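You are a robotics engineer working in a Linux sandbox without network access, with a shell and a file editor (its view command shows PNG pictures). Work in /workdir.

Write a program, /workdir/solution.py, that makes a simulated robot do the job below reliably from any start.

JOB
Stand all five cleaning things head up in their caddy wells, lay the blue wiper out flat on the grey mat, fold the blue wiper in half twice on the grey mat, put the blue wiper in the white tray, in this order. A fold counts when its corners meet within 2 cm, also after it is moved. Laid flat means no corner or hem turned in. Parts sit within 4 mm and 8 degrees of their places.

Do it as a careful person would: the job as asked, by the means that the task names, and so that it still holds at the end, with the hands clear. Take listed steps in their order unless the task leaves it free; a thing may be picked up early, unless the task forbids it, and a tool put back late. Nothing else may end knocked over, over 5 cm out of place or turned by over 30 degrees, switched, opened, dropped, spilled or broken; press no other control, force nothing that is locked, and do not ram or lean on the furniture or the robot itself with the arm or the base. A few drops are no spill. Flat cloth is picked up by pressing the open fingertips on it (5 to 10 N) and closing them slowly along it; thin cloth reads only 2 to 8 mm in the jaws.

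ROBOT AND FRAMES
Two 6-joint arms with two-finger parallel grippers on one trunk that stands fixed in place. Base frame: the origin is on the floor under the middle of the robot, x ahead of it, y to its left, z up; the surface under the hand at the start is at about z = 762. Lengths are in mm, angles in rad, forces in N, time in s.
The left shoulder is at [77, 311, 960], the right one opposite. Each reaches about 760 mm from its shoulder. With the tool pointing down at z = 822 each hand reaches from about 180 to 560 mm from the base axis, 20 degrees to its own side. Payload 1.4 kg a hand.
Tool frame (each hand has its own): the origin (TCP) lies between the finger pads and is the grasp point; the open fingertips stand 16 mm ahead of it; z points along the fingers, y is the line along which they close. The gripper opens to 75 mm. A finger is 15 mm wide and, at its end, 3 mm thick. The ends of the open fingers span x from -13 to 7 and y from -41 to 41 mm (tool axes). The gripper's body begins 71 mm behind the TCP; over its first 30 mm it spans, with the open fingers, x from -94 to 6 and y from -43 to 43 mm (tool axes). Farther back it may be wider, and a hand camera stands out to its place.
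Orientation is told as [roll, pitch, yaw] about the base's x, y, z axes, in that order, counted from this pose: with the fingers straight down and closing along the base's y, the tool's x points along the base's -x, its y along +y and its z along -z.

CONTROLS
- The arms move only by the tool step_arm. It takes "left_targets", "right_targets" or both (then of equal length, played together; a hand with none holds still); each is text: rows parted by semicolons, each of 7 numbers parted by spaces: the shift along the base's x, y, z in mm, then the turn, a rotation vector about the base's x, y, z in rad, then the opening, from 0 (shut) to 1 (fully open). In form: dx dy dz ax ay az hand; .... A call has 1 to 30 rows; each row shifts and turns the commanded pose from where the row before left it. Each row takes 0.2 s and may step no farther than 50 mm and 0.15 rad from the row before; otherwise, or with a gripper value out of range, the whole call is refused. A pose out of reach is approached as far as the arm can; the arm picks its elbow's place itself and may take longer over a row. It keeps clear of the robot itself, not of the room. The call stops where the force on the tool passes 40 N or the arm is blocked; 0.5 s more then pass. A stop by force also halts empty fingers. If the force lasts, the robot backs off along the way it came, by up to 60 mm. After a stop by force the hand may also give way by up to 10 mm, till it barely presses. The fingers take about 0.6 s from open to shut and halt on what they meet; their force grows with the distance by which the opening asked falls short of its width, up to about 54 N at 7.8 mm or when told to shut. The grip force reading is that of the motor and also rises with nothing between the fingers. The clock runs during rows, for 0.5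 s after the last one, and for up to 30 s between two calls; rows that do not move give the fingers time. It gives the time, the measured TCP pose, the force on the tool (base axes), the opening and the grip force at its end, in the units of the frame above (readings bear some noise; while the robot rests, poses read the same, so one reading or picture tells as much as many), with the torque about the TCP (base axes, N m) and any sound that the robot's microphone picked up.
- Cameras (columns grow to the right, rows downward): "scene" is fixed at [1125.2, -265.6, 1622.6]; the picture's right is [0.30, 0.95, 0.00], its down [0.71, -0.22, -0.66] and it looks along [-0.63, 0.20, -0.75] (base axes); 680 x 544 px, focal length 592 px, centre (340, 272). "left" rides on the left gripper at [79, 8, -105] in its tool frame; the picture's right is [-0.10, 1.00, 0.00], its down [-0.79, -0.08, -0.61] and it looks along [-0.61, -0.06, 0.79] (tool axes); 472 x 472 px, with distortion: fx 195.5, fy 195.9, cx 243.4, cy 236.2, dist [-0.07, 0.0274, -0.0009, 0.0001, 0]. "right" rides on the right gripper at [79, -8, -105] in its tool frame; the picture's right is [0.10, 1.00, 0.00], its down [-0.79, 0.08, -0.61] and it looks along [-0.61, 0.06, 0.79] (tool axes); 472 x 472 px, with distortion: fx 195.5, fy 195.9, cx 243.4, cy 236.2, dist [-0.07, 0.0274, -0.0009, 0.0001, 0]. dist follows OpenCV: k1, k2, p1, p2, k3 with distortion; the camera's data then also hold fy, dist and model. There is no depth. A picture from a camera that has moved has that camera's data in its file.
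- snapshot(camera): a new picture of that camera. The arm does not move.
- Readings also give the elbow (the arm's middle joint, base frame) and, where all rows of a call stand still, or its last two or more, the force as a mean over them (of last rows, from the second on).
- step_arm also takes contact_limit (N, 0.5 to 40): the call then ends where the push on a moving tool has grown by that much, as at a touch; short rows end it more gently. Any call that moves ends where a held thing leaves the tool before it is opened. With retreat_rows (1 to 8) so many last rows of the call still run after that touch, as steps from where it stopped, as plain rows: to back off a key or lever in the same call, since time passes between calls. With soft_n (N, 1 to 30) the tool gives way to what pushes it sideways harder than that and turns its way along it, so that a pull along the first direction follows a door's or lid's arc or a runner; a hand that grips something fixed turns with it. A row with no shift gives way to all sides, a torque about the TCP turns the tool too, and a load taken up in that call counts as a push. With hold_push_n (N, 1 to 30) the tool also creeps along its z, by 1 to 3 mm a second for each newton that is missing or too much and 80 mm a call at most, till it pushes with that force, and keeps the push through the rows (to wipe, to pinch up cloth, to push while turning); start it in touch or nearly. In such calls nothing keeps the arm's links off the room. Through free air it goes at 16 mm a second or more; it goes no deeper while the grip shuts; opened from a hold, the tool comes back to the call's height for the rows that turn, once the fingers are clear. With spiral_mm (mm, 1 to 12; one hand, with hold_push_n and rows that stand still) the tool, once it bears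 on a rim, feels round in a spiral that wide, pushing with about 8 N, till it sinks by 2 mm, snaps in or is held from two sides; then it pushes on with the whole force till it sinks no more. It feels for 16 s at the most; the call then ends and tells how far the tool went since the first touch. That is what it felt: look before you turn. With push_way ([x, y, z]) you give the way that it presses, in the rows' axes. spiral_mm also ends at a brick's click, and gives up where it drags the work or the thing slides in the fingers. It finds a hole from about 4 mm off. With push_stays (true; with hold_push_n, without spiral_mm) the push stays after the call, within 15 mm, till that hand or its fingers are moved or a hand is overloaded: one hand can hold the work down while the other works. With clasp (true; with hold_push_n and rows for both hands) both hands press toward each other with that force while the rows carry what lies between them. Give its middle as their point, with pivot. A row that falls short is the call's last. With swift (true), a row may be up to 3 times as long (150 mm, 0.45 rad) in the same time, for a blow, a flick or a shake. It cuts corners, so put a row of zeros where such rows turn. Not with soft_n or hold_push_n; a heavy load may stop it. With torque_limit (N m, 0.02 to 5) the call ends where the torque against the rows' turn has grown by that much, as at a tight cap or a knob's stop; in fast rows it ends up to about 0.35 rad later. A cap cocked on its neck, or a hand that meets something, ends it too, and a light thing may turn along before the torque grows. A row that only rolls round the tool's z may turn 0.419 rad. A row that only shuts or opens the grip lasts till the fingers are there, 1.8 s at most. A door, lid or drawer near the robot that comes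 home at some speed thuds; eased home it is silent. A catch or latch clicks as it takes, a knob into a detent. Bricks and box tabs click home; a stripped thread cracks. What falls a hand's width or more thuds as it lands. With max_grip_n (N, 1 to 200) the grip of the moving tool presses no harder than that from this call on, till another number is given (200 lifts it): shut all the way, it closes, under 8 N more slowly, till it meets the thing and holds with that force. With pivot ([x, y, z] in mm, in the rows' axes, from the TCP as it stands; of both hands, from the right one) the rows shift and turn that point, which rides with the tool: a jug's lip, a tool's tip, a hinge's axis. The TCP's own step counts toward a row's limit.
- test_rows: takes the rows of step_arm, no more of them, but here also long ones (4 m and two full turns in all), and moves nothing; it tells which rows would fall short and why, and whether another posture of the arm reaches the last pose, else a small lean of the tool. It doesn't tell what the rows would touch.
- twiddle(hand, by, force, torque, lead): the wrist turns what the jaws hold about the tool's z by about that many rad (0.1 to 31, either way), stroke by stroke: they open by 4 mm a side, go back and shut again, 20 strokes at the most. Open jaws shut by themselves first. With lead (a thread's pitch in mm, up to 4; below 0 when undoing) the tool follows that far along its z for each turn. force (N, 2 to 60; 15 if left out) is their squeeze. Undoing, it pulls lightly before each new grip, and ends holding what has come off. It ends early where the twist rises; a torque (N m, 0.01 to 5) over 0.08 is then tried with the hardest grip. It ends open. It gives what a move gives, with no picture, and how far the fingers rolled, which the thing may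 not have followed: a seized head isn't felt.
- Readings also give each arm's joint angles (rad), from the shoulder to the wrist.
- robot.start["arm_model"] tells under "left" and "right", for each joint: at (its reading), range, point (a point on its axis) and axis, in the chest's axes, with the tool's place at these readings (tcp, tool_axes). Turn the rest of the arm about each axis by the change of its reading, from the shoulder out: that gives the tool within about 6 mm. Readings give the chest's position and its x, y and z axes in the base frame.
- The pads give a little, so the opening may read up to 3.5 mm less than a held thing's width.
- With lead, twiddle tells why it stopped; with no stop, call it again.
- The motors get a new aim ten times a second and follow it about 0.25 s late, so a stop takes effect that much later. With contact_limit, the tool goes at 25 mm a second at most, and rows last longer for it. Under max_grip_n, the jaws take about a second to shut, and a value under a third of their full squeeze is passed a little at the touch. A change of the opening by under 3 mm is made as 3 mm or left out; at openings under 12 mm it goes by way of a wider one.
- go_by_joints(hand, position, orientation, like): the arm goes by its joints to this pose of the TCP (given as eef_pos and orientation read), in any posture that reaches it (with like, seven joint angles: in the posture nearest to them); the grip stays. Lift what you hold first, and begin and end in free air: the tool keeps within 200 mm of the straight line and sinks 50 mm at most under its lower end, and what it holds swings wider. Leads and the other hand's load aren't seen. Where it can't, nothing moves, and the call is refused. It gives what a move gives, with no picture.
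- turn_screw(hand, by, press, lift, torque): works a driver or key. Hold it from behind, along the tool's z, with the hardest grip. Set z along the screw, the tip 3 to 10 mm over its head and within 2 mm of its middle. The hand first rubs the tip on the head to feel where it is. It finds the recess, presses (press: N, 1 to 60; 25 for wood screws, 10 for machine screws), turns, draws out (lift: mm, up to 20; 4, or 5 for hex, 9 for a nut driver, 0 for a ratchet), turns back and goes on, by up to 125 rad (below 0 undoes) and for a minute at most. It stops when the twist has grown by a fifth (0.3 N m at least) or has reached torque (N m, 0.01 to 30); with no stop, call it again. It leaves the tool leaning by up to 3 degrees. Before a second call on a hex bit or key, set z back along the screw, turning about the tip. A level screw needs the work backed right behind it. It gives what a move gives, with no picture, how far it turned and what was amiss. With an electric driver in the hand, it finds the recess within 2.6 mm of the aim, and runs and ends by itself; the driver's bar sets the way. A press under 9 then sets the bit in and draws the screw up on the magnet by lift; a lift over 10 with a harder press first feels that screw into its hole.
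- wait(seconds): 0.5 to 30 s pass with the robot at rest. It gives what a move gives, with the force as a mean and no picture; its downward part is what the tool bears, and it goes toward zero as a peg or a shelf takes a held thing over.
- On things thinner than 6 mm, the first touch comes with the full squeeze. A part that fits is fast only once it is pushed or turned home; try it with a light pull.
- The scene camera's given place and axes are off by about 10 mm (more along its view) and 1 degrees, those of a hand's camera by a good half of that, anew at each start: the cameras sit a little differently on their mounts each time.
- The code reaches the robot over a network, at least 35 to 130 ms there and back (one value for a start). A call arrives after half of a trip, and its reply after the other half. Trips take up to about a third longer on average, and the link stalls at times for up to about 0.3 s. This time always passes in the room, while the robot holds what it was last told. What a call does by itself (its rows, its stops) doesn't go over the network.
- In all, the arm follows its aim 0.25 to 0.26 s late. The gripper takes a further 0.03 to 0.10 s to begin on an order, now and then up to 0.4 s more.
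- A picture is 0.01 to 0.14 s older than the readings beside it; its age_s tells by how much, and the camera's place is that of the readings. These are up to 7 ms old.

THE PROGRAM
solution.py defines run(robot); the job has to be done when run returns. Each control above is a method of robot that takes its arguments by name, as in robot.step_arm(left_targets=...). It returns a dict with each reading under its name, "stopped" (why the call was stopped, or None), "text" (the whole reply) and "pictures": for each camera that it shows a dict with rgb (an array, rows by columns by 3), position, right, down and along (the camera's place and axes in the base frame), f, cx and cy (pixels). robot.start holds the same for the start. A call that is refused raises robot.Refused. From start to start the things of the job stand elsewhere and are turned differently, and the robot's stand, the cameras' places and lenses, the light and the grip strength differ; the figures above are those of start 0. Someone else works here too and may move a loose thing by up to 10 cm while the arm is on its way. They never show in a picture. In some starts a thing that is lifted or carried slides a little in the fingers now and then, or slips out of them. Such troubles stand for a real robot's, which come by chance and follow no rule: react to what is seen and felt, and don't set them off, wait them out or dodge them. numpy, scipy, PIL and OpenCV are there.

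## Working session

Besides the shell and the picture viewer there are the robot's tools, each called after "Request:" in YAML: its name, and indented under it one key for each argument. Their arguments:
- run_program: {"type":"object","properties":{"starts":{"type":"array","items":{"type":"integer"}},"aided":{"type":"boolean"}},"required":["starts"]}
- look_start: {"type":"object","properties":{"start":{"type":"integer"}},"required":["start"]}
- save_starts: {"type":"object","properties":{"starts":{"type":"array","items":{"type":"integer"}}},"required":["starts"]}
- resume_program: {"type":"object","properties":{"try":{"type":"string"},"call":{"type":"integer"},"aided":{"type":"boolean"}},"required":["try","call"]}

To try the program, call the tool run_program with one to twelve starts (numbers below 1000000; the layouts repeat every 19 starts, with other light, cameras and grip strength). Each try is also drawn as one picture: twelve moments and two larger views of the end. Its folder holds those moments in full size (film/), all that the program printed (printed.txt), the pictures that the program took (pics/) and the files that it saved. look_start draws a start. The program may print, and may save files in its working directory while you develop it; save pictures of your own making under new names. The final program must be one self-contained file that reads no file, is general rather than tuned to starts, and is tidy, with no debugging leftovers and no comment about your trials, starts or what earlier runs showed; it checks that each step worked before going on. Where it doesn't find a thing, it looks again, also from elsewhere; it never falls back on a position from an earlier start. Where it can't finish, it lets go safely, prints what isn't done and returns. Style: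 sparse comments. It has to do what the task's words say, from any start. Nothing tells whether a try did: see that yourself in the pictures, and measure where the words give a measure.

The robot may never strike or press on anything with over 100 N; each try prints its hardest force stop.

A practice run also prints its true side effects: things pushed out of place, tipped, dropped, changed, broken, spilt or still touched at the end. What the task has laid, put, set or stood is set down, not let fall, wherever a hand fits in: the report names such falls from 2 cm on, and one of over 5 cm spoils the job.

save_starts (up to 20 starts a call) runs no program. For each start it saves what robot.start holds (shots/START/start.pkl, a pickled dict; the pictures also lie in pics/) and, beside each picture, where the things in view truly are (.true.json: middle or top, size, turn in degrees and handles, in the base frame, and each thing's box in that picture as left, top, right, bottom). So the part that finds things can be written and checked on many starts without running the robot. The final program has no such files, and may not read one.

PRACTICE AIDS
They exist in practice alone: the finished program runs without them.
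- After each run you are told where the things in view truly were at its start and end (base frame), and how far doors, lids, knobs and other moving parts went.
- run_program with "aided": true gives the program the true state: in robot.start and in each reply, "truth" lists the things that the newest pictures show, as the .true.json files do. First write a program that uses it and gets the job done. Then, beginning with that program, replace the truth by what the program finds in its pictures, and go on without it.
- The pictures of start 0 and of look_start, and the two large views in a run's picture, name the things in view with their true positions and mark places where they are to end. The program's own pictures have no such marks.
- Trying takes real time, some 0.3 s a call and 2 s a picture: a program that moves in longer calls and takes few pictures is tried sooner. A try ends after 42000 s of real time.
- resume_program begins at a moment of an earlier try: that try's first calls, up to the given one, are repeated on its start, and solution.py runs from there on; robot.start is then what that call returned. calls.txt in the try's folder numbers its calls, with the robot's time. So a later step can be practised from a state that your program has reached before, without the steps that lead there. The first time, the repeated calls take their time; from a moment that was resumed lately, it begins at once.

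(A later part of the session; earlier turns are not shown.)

View /workdir/v/a.png

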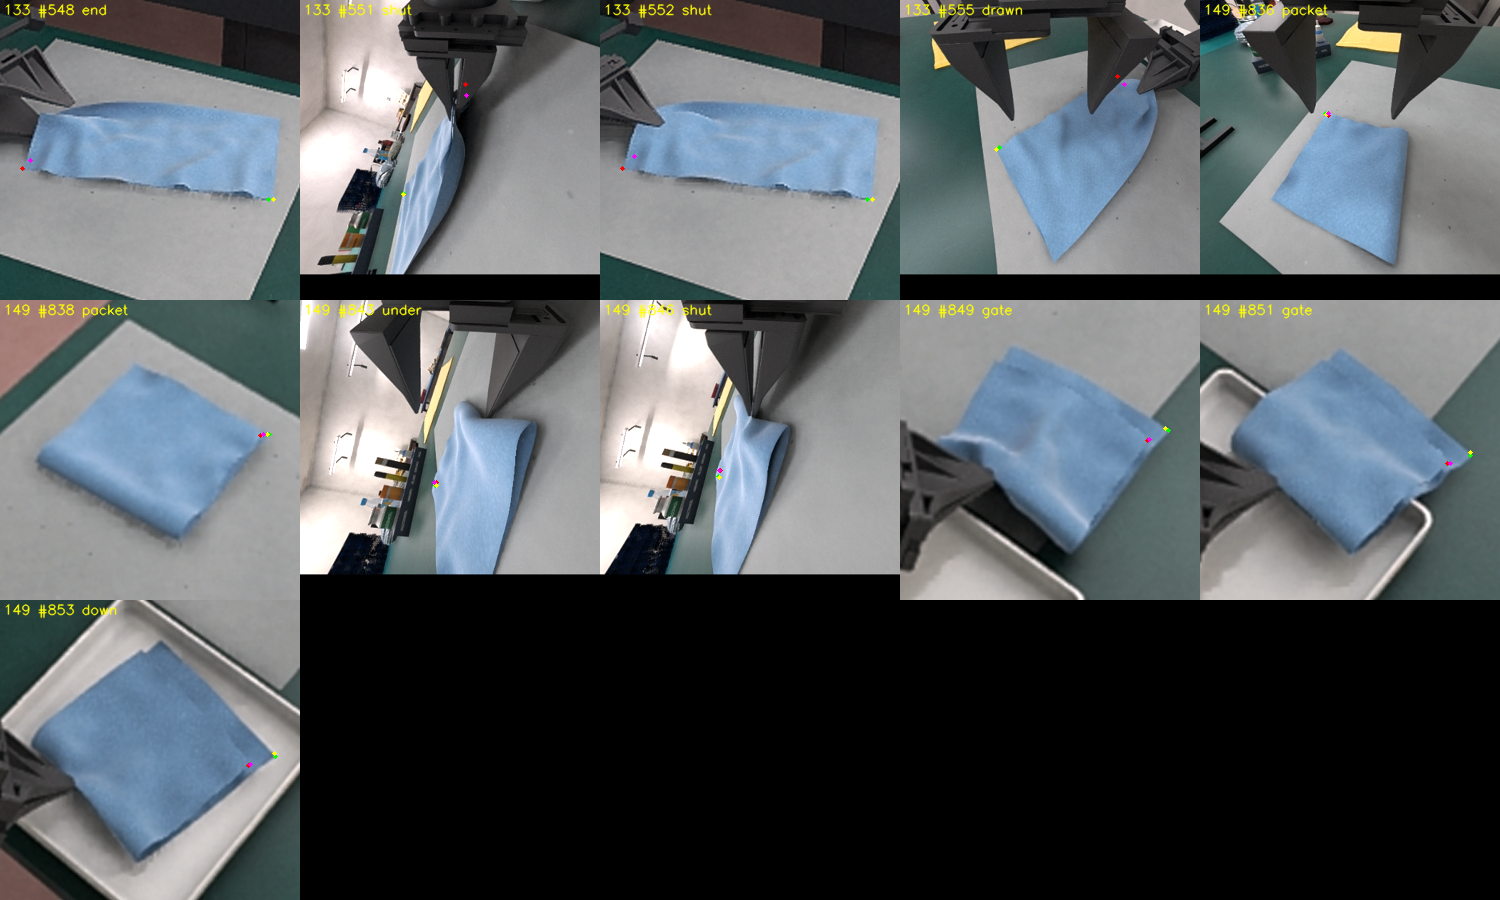

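```bash
cd /workdir && wc -l src/*.py && cat m.sh && cat src/main.py && cat src/debug.py
```

```text
   148 src/arm.py
   110 src/cam.py
   589 src/cloth.py
   106 src/debug.py
     6 src/exp_v.py
    17 src/exp_z.py
   114 src/find.py
   222 src/folds.py
    80 src/geom.py
    86 src/kin.py
    32 src/lab.py
    54 src/main.py
    38 src/models.py
   151 src/plan.py
   276 src/rig.py
   173 src/shape.py
    95 src/sheet.py
    54 src/space.py
   317 src/stow.py
  2668 total
#!/bin/bash
# m.sh [final | checkpoints...] builds the real program (dev build unless final)
python3 /workdir/build.py /workdir/src/main.py "$@"
def prepare(rig):
    """Finds the mat and the tray, and measures both arms against the mat."""
    if not rig.find_mat():
        rig.park()
        if not rig.find_mat():
            raise Trouble("the grey mat isn't in sight")
    rig.park(rig.left)
    for arm in (rig.right, rig.left):
        rig.calibrate(arm)
        e = arm.error; log(arm.side, len(arm.sightings), len(arm.tips), np.degrees(e[:6]), e[6:9], np.degrees(e[9:12]), e[12:15], np.degrees(e[15:18]))  #DBG
        rig.park(arm)
    locate_tray(rig)
    checkpoint(rig, "cal")  #DBG


def work(rig, undone):
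    """Does the job, striking each step off the list once the pictures show it done."""
    if not RESUME: prepare(rig)  #DBG
    if "stage" not in STATE.get("more", {}): left = Stower(rig).stow_all(); log("LEFT", left); seats(rig)  #DBG
    else: left = []  #DBG
    """  #DBG
    prepare(rig)
    left = Stower(rig).stow_all()
    """  #DBG
    if left:
        raise Trouble("not in the caddy: " + ", ".join(left))
    del undone[0]
    folder = Folder(rig)
    folder.__dict__.update(STATE.get("more", {}))  #DBG
    try:
        folder.finish()
        while log("NOTE DONE") or rig.reply["t"] < CYCLE: folder.stage, folder.layered = 0, True; folder.finish()  #DBG
    finally:
        del undone[:folder.stage]


def run(robot):
    undone = ["standing the cleaning things in their wells", "laying the blue wiper out flat", "the first fold",
              "the second fold", "putting the blue wiper in the tray"]
    rig, STATE["more"] = restore(robot) if RESUME else (Rig(Spy(robot)), {})  #DBG
    """  #DBG
    rig = Rig(robot)
    """  #DBG
    try:
        work(rig, undone)
    except (Trouble, robot.Refused) as trouble:
        print(f"Stopped: {trouble}.")
        log("TROUBLE END", trouble, why())  #DBG
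        with suppress(Trouble, robot.Refused):
            rig.park()
    except Late: log("TROUBLE LATE")  #DBG
    except Exception: import traceback; log(traceback.format_exc()[-700:]); print("EXCEPTION")  #DBG
    log("NOTE END", len(undone)); dump(rig)  #DBG
    print("Not done: " + "; ".join(undone) + "." if undone else "The job is done.")
import pickle, sys, os, base64, zlib
np.set_printoptions(precision=1, suppress=True, linewidth=200)
LOG = []
STATE = {}
def log(*a):
    with open("dbg.txt", "a") as f:
        print("[%.0f #%d]" % (STATE["rig"].reply.get("t", 0), STATE["rig"].robot.n) if "rig" in STATE else "", *a, file=f)
class Spy:
    def __init__(s, robot):
        s.r = robot; s.start = robot.start; s.Refused = robot.Refused; s.truth = robot.start.get("truth"); s.n = 0
    def __getattr__(s, name):
        f = getattr(s.r, name)
        def call(**k):
            r = f(**k); s.n += 1
            if name == "snapshot": s.truth = r.get("truth")
            return r
        return call
def record(rig, view, picture):
    STATE["rig"] = rig
    view.number = rig.robot.n
    LOG.append(dict(n=rig.robot.n, cam=view.name, view=view, lens={k: v for k, v in picture.items() if k != "rgb"}, gain=rig.gains[view.name].copy(),
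                    truth=rig.robot.truth, tools={s: a.pose for s, a in rig.arms.items()}, gaps={s: a.gap for s, a in rig.arms.items()},
                    joints={s: a.joints for s, a in rig.arms.items()}, t=rig.reply.get("t"), tag=STATE.get("tag")))
    for e in LOG[-12:-11]:
        if "view" in e: e["pose"] = e.pop("view").pose
def dump(rig, **more):
    out = [{**{k: v for k, v in e.items() if k != "view"}, **({"pose": e["view"].pose} if "view" in e else {})} for e in LOG]
    arms = {s: dict(error=a.error, doubt=a.doubt, mount=a.mount, tips=[t[:2] for t in a.tips], sightings=a.sightings) for s, a in rig.arms.items()}
    start = {k: v for k, v in rig.robot.start.items() if k != "pictures"}
    pickle.dump(dict(log=out, arms=arms, mat=rig.mat.pose if rig.mat else None, scene=rig.scene_pose, start=start, gains=rig.gains, **more), open("log.pkl", "wb"))
def truth(rig, name):
    return next((t for t in rig.robot.truth or [] if name in t["name"]), None)
def checkpoint(rig, name, **more):
    """Saves what a resumed run needs."""
    st = STATE.get("start") or rig.robot.start
    start = {k: v for k, v in st.items() if k not in ("pictures", "text")}
    start["pictures"] = {c: {**p, "rgb": np.zeros((4, 4, 3), np.uint8)} for c, p in st["pictures"].items()}
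    arms = {s: dict(error=a.error, doubt=a.doubt, sightings=a.sightings, tips=[t[:2] for t in a.tips], opening=a.opening, command=a.command) for s, a in rig.arms.items()}
    pickle.dump(dict(n=rig.robot.n, t=rig.reply.get('t', 0), start=start, arms=arms, mat=rig.mat.pose, scene=rig.scene_pose, gains=rig.gains, solids={n: b.pose for n, b in rig.solids.items()}, more=more), open(f"cp_{rig.robot.n:04d}_{name}.pkl", "wb"))
def restore(robot):
    Ds = [pickle.loads(zlib.decompress(base64.b64decode(r))) for r in RESUME]
    D = min(Ds, key=lambda D: sum(norm(np.array(D['start']['arm_model'][s]['tcp']) * 0 + D['arms'][s]['command'][:3, 3] - robot.start[s + '_eef_pos']) for s in SIDES) + 10 * abs(D.get('t', 0) - robot.start['t']))
    spy = Spy(robot); now = spy.start; spy.start = STATE["start"] = D["start"]; spy.n = D["n"]
    rig = Rig(spy); STATE["rig"] = rig
    rig.mat, rig.scene_pose, rig.gains = Body(MAT, D["mat"]), D["scene"], D["gains"]
    rig.solids = {n: Body({**SHAPES, 'caddy': CADDY, 'tray': TRAY, 'rest': REST}[n], T) for n, T in D.get('solids', {}).items()}
    rig.note(now)
    for s, a in rig.arms.items():
        a.__dict__.update(D["arms"][s]); v = View(D["start"]["pictures"][s]); a.tips = [(*t, v.pixels) for t in a.tips]
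    return rig, D["more"]
def fixed(rig, p):
    c = np.array(next(t for t in rig.robot.start['truth'] if t['name'] == 'grey mat')['top']); c[2] = MAT_TOP
    return apply(rig.mat.pose @ inv(pose(c)), p)
def own_corners(rig):
    t = truth(rig, 'blue wiper')
    return t and fixed(rig, np.array(t['own_corners']))
def report(w):
    t = truth(w.rig, 'blue wiper'); S = w.sheet
    if not t: return log('SURVEY area %.2f' % (S.area / SIDE ** 2), np.hstack(S.misfit(SIDE, SIDE)).round())
    c = STATE['own'] = own_corners(w.rig); d = np.linalg.norm(c[:, None] - c, axis=2); q = S.quad()
    log('SURVEY open', t['lies_open'], 'area %.2f' % (S.area / SIDE ** 2), 'misfit', np.hstack(S.misfit(SIDE, SIDE)).round(), 'quad', np.linalg.norm(q - np.roll(q, 1, 0), axis=1).round(),
        'D', d[np.triu_indices(4, 1)].round(), 'z', (c[:, 2] - MAT_TOP).round(), 'top', t['top_z'])
def miss_of(w):
    if 'own' not in STATE: return ''
    return np.linalg.norm(w.sheet.quad()[:, None] - STATE['own'], axis=2).min(1).round()
def pairs(w, tag):
    c = own_corners(w.rig)
    if c is None: return log('PAIRS', tag, 'unseen')
    d = np.linalg.norm(c[:, None] - c, axis=2)[np.triu_indices(4, 1)]; e = np.linalg.norm((c[:, None] - c)[..., :2], axis=2)[np.triu_indices(4, 1)]
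    log('PAIRS', tag, d[d < 100].round(), 'xy', e[d < 100].round(), 'rel', (c - vec(*c[0, :2], MAT_TOP)).round().astype(int).tolist())
def judge(w, what, *points):
    LOG[-1].setdefault('marks', []).extend(points)
    if 'own' in STATE:
        d = np.linalg.norm((np.array(points)[:, None] - STATE['own'])[..., :2], axis=2); log('CHOICE', what, d.argmin(1), d.min(1).round())
def why():
    if 'asked' not in STATE: return ''
    rig, paths, o = STATE['asked']; b = {a: a.balls(np.array(paths[a]) if a in paths else [a.aim], o.get('gap')) for a in rig.arms.values()}; out = []
    for a, p in paths.items():
        q = a.joints_for(np.array(p)); m = a.chain.margin(q); j = np.minimum(q - a.chain.range[:, 0] - vec(0, 0, .25, 0, .1, 0), a.chain.range[:, 1] - q)[m.argmin()].argmin()
        near = min((room(b[a], [s]).min(), n) for n, s in rig.solids.items())
        out.append('%s reach %.2f %d/%d j%d beam %.0f room %.0f %s' % (a.side[0], m.min(), m.argmin(), len(m), j, room(b[a], []).min(), *near))
    return '; '.join(out) + ' apart %.0f' % apart(*b.values()).min()
RESUME = None
def compare(rig, tag, name, b, *more):
    t = truth(rig, name)
    if b is None: return log(tag, name, 'NONE')
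    LOG[-1].setdefault('bodies', {})[name] = b.pose
    d = '' if not t else '%s tilt %.0f/%.0f' % (apply(b.pose, t['size'][2] / 2 * Z) - fixed(rig, np.array(t['centre'])), np.degrees(np.arccos(b.pose[2, 2])), t['tilt'])
    log(tag, name.split()[-1][:3], 's%.2f f%.0f u%.2f' % (b.share, b.found, b.support), d, *more)
def seats(rig):
    T = {}
    for e in LOG[-6:]: T.update({t['name']: t for t in e['truth'] or []})
    if 'cleaning caddy' not in T: return
    c = T['cleaning caddy']; C = pose(c['centre'], rot(np.radians(c['yaw']) * Z)); out = []
    for n in SHAPES:
        t = next((t for k, t in T.items() if n in k), None)
        out.append(n.split()[1][:3] + (' ?' if not t else ' %s t%.0f' % ((apply(inv(C), t['centre']) - vec(WELLS[n][0], 0, t['size'][2] / 2 - 18)).round().astype(int).tolist(), t['tilt'])))
    log('SEATS', *out)
def trace(rig, arm, rows, o):
    with open('trace.txt', 'a') as f:
        q = arm.chain.inverse(arm.command)
        print('#%d %.1f %s n%d' % (rig.robot.n, rig.reply['t'], arm.side[0], len(rows)), 'd', np.sum(rows, 0)[:3], 'lag', (arm.command - arm.reading)[:3, 3], 'q', np.degrees(q - arm.joints).round(2).tolist(), 'F', arm.force, o or '', rig.reply['stopped'] or '', file=f)
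CAP, CYCLE = 1500, 0
class Late(Exception): pass
def late():
    if STATE["rig"].reply["t"] > CAP: raise Late
```

```bash
cd /workdir && cat src/folds.py
```

```text
def blade(tip, course, pitch, gap=0.0, flip=0.0):
    """The hand on its side, pointing along the course, with its lower fingertip at this point; then turned over about x."""
    T = at_tip(vec(*tip), rot(-flip * X) @ tool_pose((0, 0, 0), course - np.pi / 2, np.pi / 2 - pitch, course)[:3, :3])
    return shifted(T, gap / 2 * T[:3, 1])


def frame_at(point, left):
    return pose(point, rot((bearing(left) - np.pi / 2) * Z))


class Folder(Wiper):
    """Folds the blue wiper and puts it away."""

    COURSES = (1.15, 1.3, 1.45, 1.57)

    def __init__(self, rig):
        super().__init__(rig)
        self.stage = 0

    @staticmethod
    def lying_down(tip):
        return [blade(tip + shift, *rest) for shift, *rest in ((8 * Z, 0.35, 0.6), (vec(4, 0, 6), 0.45, 0.55, 66))]

    @staticmethod
    def furrow(far_right, course):
        """The lower finger's way along under the strip's right end."""
        spots = (((-130, 20, 4), 0.8, 0.52), ((-129, 18, 3), course, 0.44), ((-63, 18, 3), course, 0.44), ((-60, 25, 4), course, 0.44))
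        return [far_right @ blade(*spot, 66) for spot in spots]

    def fold_once(self):
        """Lays the wiper down doubled, with the crease toward the robot; the right hand's lower finger stays under it."""
        rig, arm = self.rig, self.right
        corners = np.array([(x, y, 0) for x in (-15, 137) for y in (-155, 141)])
        places = itertools.product(self.COURSES[:3], (0.1, 0.2, 0), (20, 30, 10, 0, -15), (375, 350, 400))
        ends = ((course, pose((x, self.mat[1] + dy, MAT_TOP), rot(turn * Z))) for course, turn, dy, x in places)
        ends = [end for course, end in ends if self.on_mat(apply(end, corners), 10)
                and rig.allows({arm: end @ (self.lying_down(-133 * Y) + self.furrow(pose((140, -163, 0)), course))}, 4, gap=66)]
        self.lift_ridge(0.507)
        self.lay_doubled(self.sideways, SIDE / 2 - 21, ends)
        frame = frame_at(vec(*tip_of(arm.aim)[:2], MAT_TOP), self.left.tip - arm.tip)
        self.slip_off(self.left)
        rig.park(self.left)
        shut, opened = frame @ self.lying_down(0 * Y)
        rig.move({arm: shut}, 10)
        rig.play({arm: between(shut, opened, 8)}, {arm: np.linspace(0, 66 / 75, 9)[1:]})
        STATE["tag"] = "half"; rig.look("right")  #DBG
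        size, _, blunt = self.glance(MAT_TOP + 2).misfit(SIDE, SIDE / 2)
        pairs(self, 1); log("NOTE misfit", round(size), round(_), blunt.round(), self.on_mat(), (arm.tip - self.mat * Y).round(), round(bearing(frame[:3, 0]), 2))  #DBG
        if size > 25 or blunt[1:].max() > 18 or not self.on_mat():
            raise Trouble("the first fold came out askew")

    def slide(self, poses, lag=0 * Z):
        """Slides the lower finger over the mat."""
        arm = self.right
        self.holds[arm] = None
        if not self.rig.move({arm: [shifted(arm.pushing(T, -1.2 * Z), lag) for T in poses]}, 7):
            raise Trouble("the finger doesn't get under the blue wiper")
        STATE["tag"] = "under"; log("NOTE under", arm.tip - tip_of(poses[-1]), arm.force)  #DBG

    def clamp(self, T):
        """Shuts the hand on what lies on its lower finger."""
        rig, arm = self.rig, self.right
        shut = shifted(T, 15 * Z - arm.opening * 75 / 2 * T[:3, 1])
        shut = at_tip(tip_of(shut), shut[:3, :3] @ rot(0.05 * X))
        rig.play({arm: between(arm.aim, shut, 7)}, {arm: np.linspace(arm.opening, 0, 8)[1:]})
        rig.grip({arm: 0.0})
        STATE["tag"] = "shut"; rig.look("right"); log("NOTE clamp", arm.gap)  #DBG
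        self.check_holds()

    def plough(self):
        """Slides the lower finger from the crease to beyond the middle of the strip's right end, and clamps it there."""
        rig, arm = self.rig, self.right
        _, far_right, far_left, _ = self.sheet.quad()
        frame = frame_at(far_right, far_left - far_right)
        course = max(self.COURSES, key=lambda course: min(5, rig.clearance({arm: self.furrow(frame, course)}, 66).min()))
        hem = lambda sheet: sheet.edge_point(apply(frame, 25 * Y), frame[:3, 0]) @ frame[:3, 0]
        poses, before = self.furrow(frame, course), hem(self.sheet)
        try:
            if pin := self.choose({self.left: easiest(self.left, apply(frame, vec(-70, 140, 3)))}):
                self.press(pin)
            self.slide(poses)
            rig.look("right")  #DBG
        finally:
            rig.park(self.left)
        STATE["tag"] = "end"  #DBG
        pushed = np.clip(hem(self.glance(MAT_TOP + 2)) - before, 0, 30)
        log("NOTE pushed", bool(pin), round(hem(self.sheet) - before, 1))  #DBG
        self.clamp(poses[-1])
        return frame @ pose(pushed * vec(1, 0.45, 0)), course

    def trailing(self, left):
        """The frame of the two corners at the strip's trailing end, going by its crease."""
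        sheet = self.glance(MAT_TOP + 2)
        sheet.blue[(sheet.GRID - self.right.tip) @ left < 100] = 0
        sheet.trace()
        STATE["tag"] = "drawn"  #DBG
        sheet.refine(self.close_view(self.left, sheet.middle + 30 * left), sheet.middle + 30 * left, 160)
        self.rig.park(self.left)
        near_right, _, far_left, near_left = sheet.quad()
        frame = frame_at(near_left, near_left - near_right) @ pose(146 * X)
        pairs(self, "drawn"); LOG[-1]["frame"] = frame; log("NOTE trailing", apply(inv(frame), far_left).round(), sheet.misfit(SIDE, SIDE)[2].round())  #DBG
        if norm(far_left - frame[:3, 3]) > 14 or np.linalg.norm(sheet.ring - far_left, axis=1).min() > 16:
            raise Trouble("the first fold came out askew")
        return frame

    def fold_again(self):
        """Clamps the strip's right end, draws the strip within reach and turns the end over like a page."""
        rig, arm = self.rig, self.right
        frame, course = self.plough()
        x, depth, _ = apply(inv(frame), arm.tip)
        if x < -80:
            raise Trouble("the finger doesn't get under the blue wiper")
        turn = ((-252, 42, 0.6), (-219, 58, 1.2), (-174, 62, 1.55), (-124, 62, 1.55), (-66, 50, 1.3), (-3 - depth, 22, 1.1))
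        arc = lambda frame: [frame @ blade((x, y, z), course, 0.47, 0, flip) for y, z, flip in turn]
        back = next((back for back in range(0, 170, 10) if arm.reaches(arc(frame @ pose((SIDE - 28 - back) * Y))[-3:], 0).all()), 170)
        log("NOTE course", course, "back", back, "x", round(x), round(depth)); LOG[-1]["clamp"] = (x, depth)  #DBG
        if back:
            self.carry({arm: [frame @ blade((x, y, 36), course, 0.47) for y in (25, 30 - back)]}, 14)
        frame = self.trailing(frame[:3, 1])
        self.carry({arm: arc(frame)}, 15)
        rig.settle({arm: arc(frame)[-1]}, 2, 2)
        STATE["tag"] = "arc"; rig.look("scene"); log("NOTE arc", apply(inv(frame), arm.tip))  #DBG
        rig.play({arm: leaned(arm, between(arm.aim, shifted(arm.aim, 30 * frame[:3, 1] + 12 * Z), 5))}, {arm: np.linspace(0.15, 0.7, 5)})
        self.withdraw(arm)
        neat = self.folded()
        log("NOTE quad", apply(inv(frame), self.sheet.quad())[:, :2].round().astype(int).tolist())  #DBG
        if not (neat and self.on_mat()) or np.abs(apply(inv(frame), self.sheet.quad()[2]) - 1.5 * Y).max() > 11:
            raise Trouble("the second fold came out askew")

    def close_view(self, arm, point):
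        rig, way = self.rig, bearing(point - arm.chain.base)
        poses = (tool_pose(point, way / 2, lean, way) @ pose((-30, 0, -distance)) for distance in (110, 160, 210) for lean in np.arange(0, 1.1, 0.05))
        goal = next((T for T in poses if rig.allows({arm: [T]}, 30 if self.holds else 15, gap=75)), None)
        if goal is None:
            return rig.look("scene")
        rig.travel(arm, goal, 1.0)
        rig.wait(0.5)
        return rig.learn(arm)

    def folded(self, z=MAT_TOP + 4):
        sheet = self.survey(z)
        STATE["tag"] = "packet"  #DBG
        sheet.refine(self.close_view(self.right, sheet.middle), sheet.middle, 150)
        size, stray, blunt = sheet.misfit(SIDE / 2, SIDE / 2)
        pairs(self, 2); log("NOTE misfit", round(size), round(stray), blunt.round(), self.on_mat())  #DBG
        return size < 17 and stray < 14 and (blunt < (18, 18, 10.5, 18)).all()

    def scoop(self, wanted):
        """Clamps all four layers of the packet at its second crease, with the hand as near to this course as there is room."""
        rig, arm = self.rig, self.right
        near_right, far_right, far_left, near_left = self.sheet.quad()
        frame = frame_at((near_right + far_right) / 2, far_left + near_left - far_right - near_right)
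        way = lambda course: [frame @ blade(((depth - 44) / np.tan(max(course, 1.15)), depth, 2), course, 0.39, 66) for depth in (-20, -10, 47)]
        courses = sorted((0.85, 1.0, *self.COURSES), key=lambda course: abs(course - wanted))
        course = next((course for course in courses if rig.allows({arm: way(course)}, 3, gap=66)), None)
        if course is None:
            raise Trouble("there is no room to take the folded wiper")
        rig.travel(arm, shifted(way(course)[0], 50 * Z), 66 / 75)
        self.slide(way(course), self.lower({arm: way(course)[0]})[arm])
        rig.look("right")  #DBG
        self.clamp(way(course)[-1])
        return frame[:3, 1], course

    def put_away(self):
        """Trails the packet low, crease first, over the tray's rim and draws the finger out from under it."""
        rig, arm = self.rig, self.right
        rig.park()
        tray = locate_tray(rig)
        tray = pose(vec(*tray[:2, 3], TABLE + 4), rot(wrap(4 * bearing(tray[:3, 0])) / 4 * Z))
        held = lambda frame, spot, course, flip=0.5: frame @ blade(spot, course, 0, 0, flip)
        # The hand turns the packet so that its open edges trail, as far as the wrist allows.
        turned = lambda frame, spots, most: next((c for c in np.arange(most, 0.6, -0.05) if arm.reaches([held(frame, spot, c) for spot in spots]).all()), 0.6)
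        final = turned(tray, ((0, 185, 30), (0, -50, 30)), 1.25)
        left, course = self.scoop(final - 0.05)
        start, gate, final = vec(*arm.tip[:2], MAT_TOP), apply(tray, 185 * Y), min(final, course + 0.1)
        spots = [start + share * level(gate - start) + 35 * Z for share in (0.3, 0.65)]
        self.carry({arm: [held(frame_at(start, left), (0, -15, 35), course),
                          *(held(np.eye(4), spot, turned(np.eye(4), [spot], course + bearing(start - gate) - np.pi / 2)) for spot in spots),
                          held(tray, (0, 185, 40), final), held(tray, (0, 135, 42), final)]}, 16)
        STATE["tag"] = "gate"; rig.look("scene")  #DBG
        self.carry({arm: [held(tray, (0, 90, 42), final), held(tray, (0, 45, 38), final)]}, 16)
        ring = apply(inv(tray), self.glance(TABLE + 27).ring)
        tip = apply(inv(tray), arm.tip)
        x = np.clip(tip[0] - (ring[:, 0].min() + ring[:, 0].max()) / 2, -25, 25)
        y = np.clip(tip[1] - ring[:, 1].max() + 72, -62, 0)
        log("NOTE over rim", tip.round(), ring[:, :2].min(0), ring[:, :2].max(0), round(x), round(y), course, round(final, 2))  #DBG
        ways = ({arm: [held(tray, (x, y, 22), final, flip), held(tray, (x - 25, y - 55, 46), final, flip)]} for flip in (0.5, 0.65, 0.8, 0.95))
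        down, out = self.first_allowed(ways, margin=6)[arm]
        self.carry({arm: down}, 14)
        STATE["tag"] = "down"; rig.look("scene")  #DBG
        rig.play({arm: leaned(arm, between(down, out, 8))}, {arm: 0.35})
        self.withdraw(arm)
        neat, ring = self.folded(TABLE + 8), apply(inv(tray), self.sheet.ring)
        log("NOTE in tray", ring[:, :2].min(0), ring[:, :2].max(0))  #DBG
        if not neat or np.abs(ring[:, :2]).max() > 118:
            raise Trouble("the blue wiper doesn't lie folded in the tray")

    def finish(self):
        """Goes through the stages, and begins anew where the folds have come apart."""
        stages, setbacks, again = (self.spread, self.fold_once, self.fold_again, self.put_away), 0, False
        if self.stage == 2: self.glance(MAT_TOP + 2); self.holds[self.right] = None  #DBG
        elif self.stage == 3: self.folded()  #DBG
        elif self.stage: self.survey()  #DBG
        while self.stage < len(stages):
            checkpoint(self.rig, "stage%d" % self.stage, stage=self.stage, layered=self.layered)  #DBG
            try:
                stages[self.stage]()
                self.stage += 1
            except Trouble as trouble:  #DBG
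                log("TROUBLE SETBACK", trouble, why())  #DBG
                """  #DBG
            except Trouble:
                """  #DBG
                self.let_go()
                setbacks += 1
                if setbacks > 10 or not self.stage:
                    raise
                worth_a_look, again = self.stage == 3 and not again, False
                with suppress(Trouble):
                    again = worth_a_look and self.folded()
                if not again:
                    self.stage, self.layered, self.doubled = 0, self.stage > 1, self.stage == 1
```

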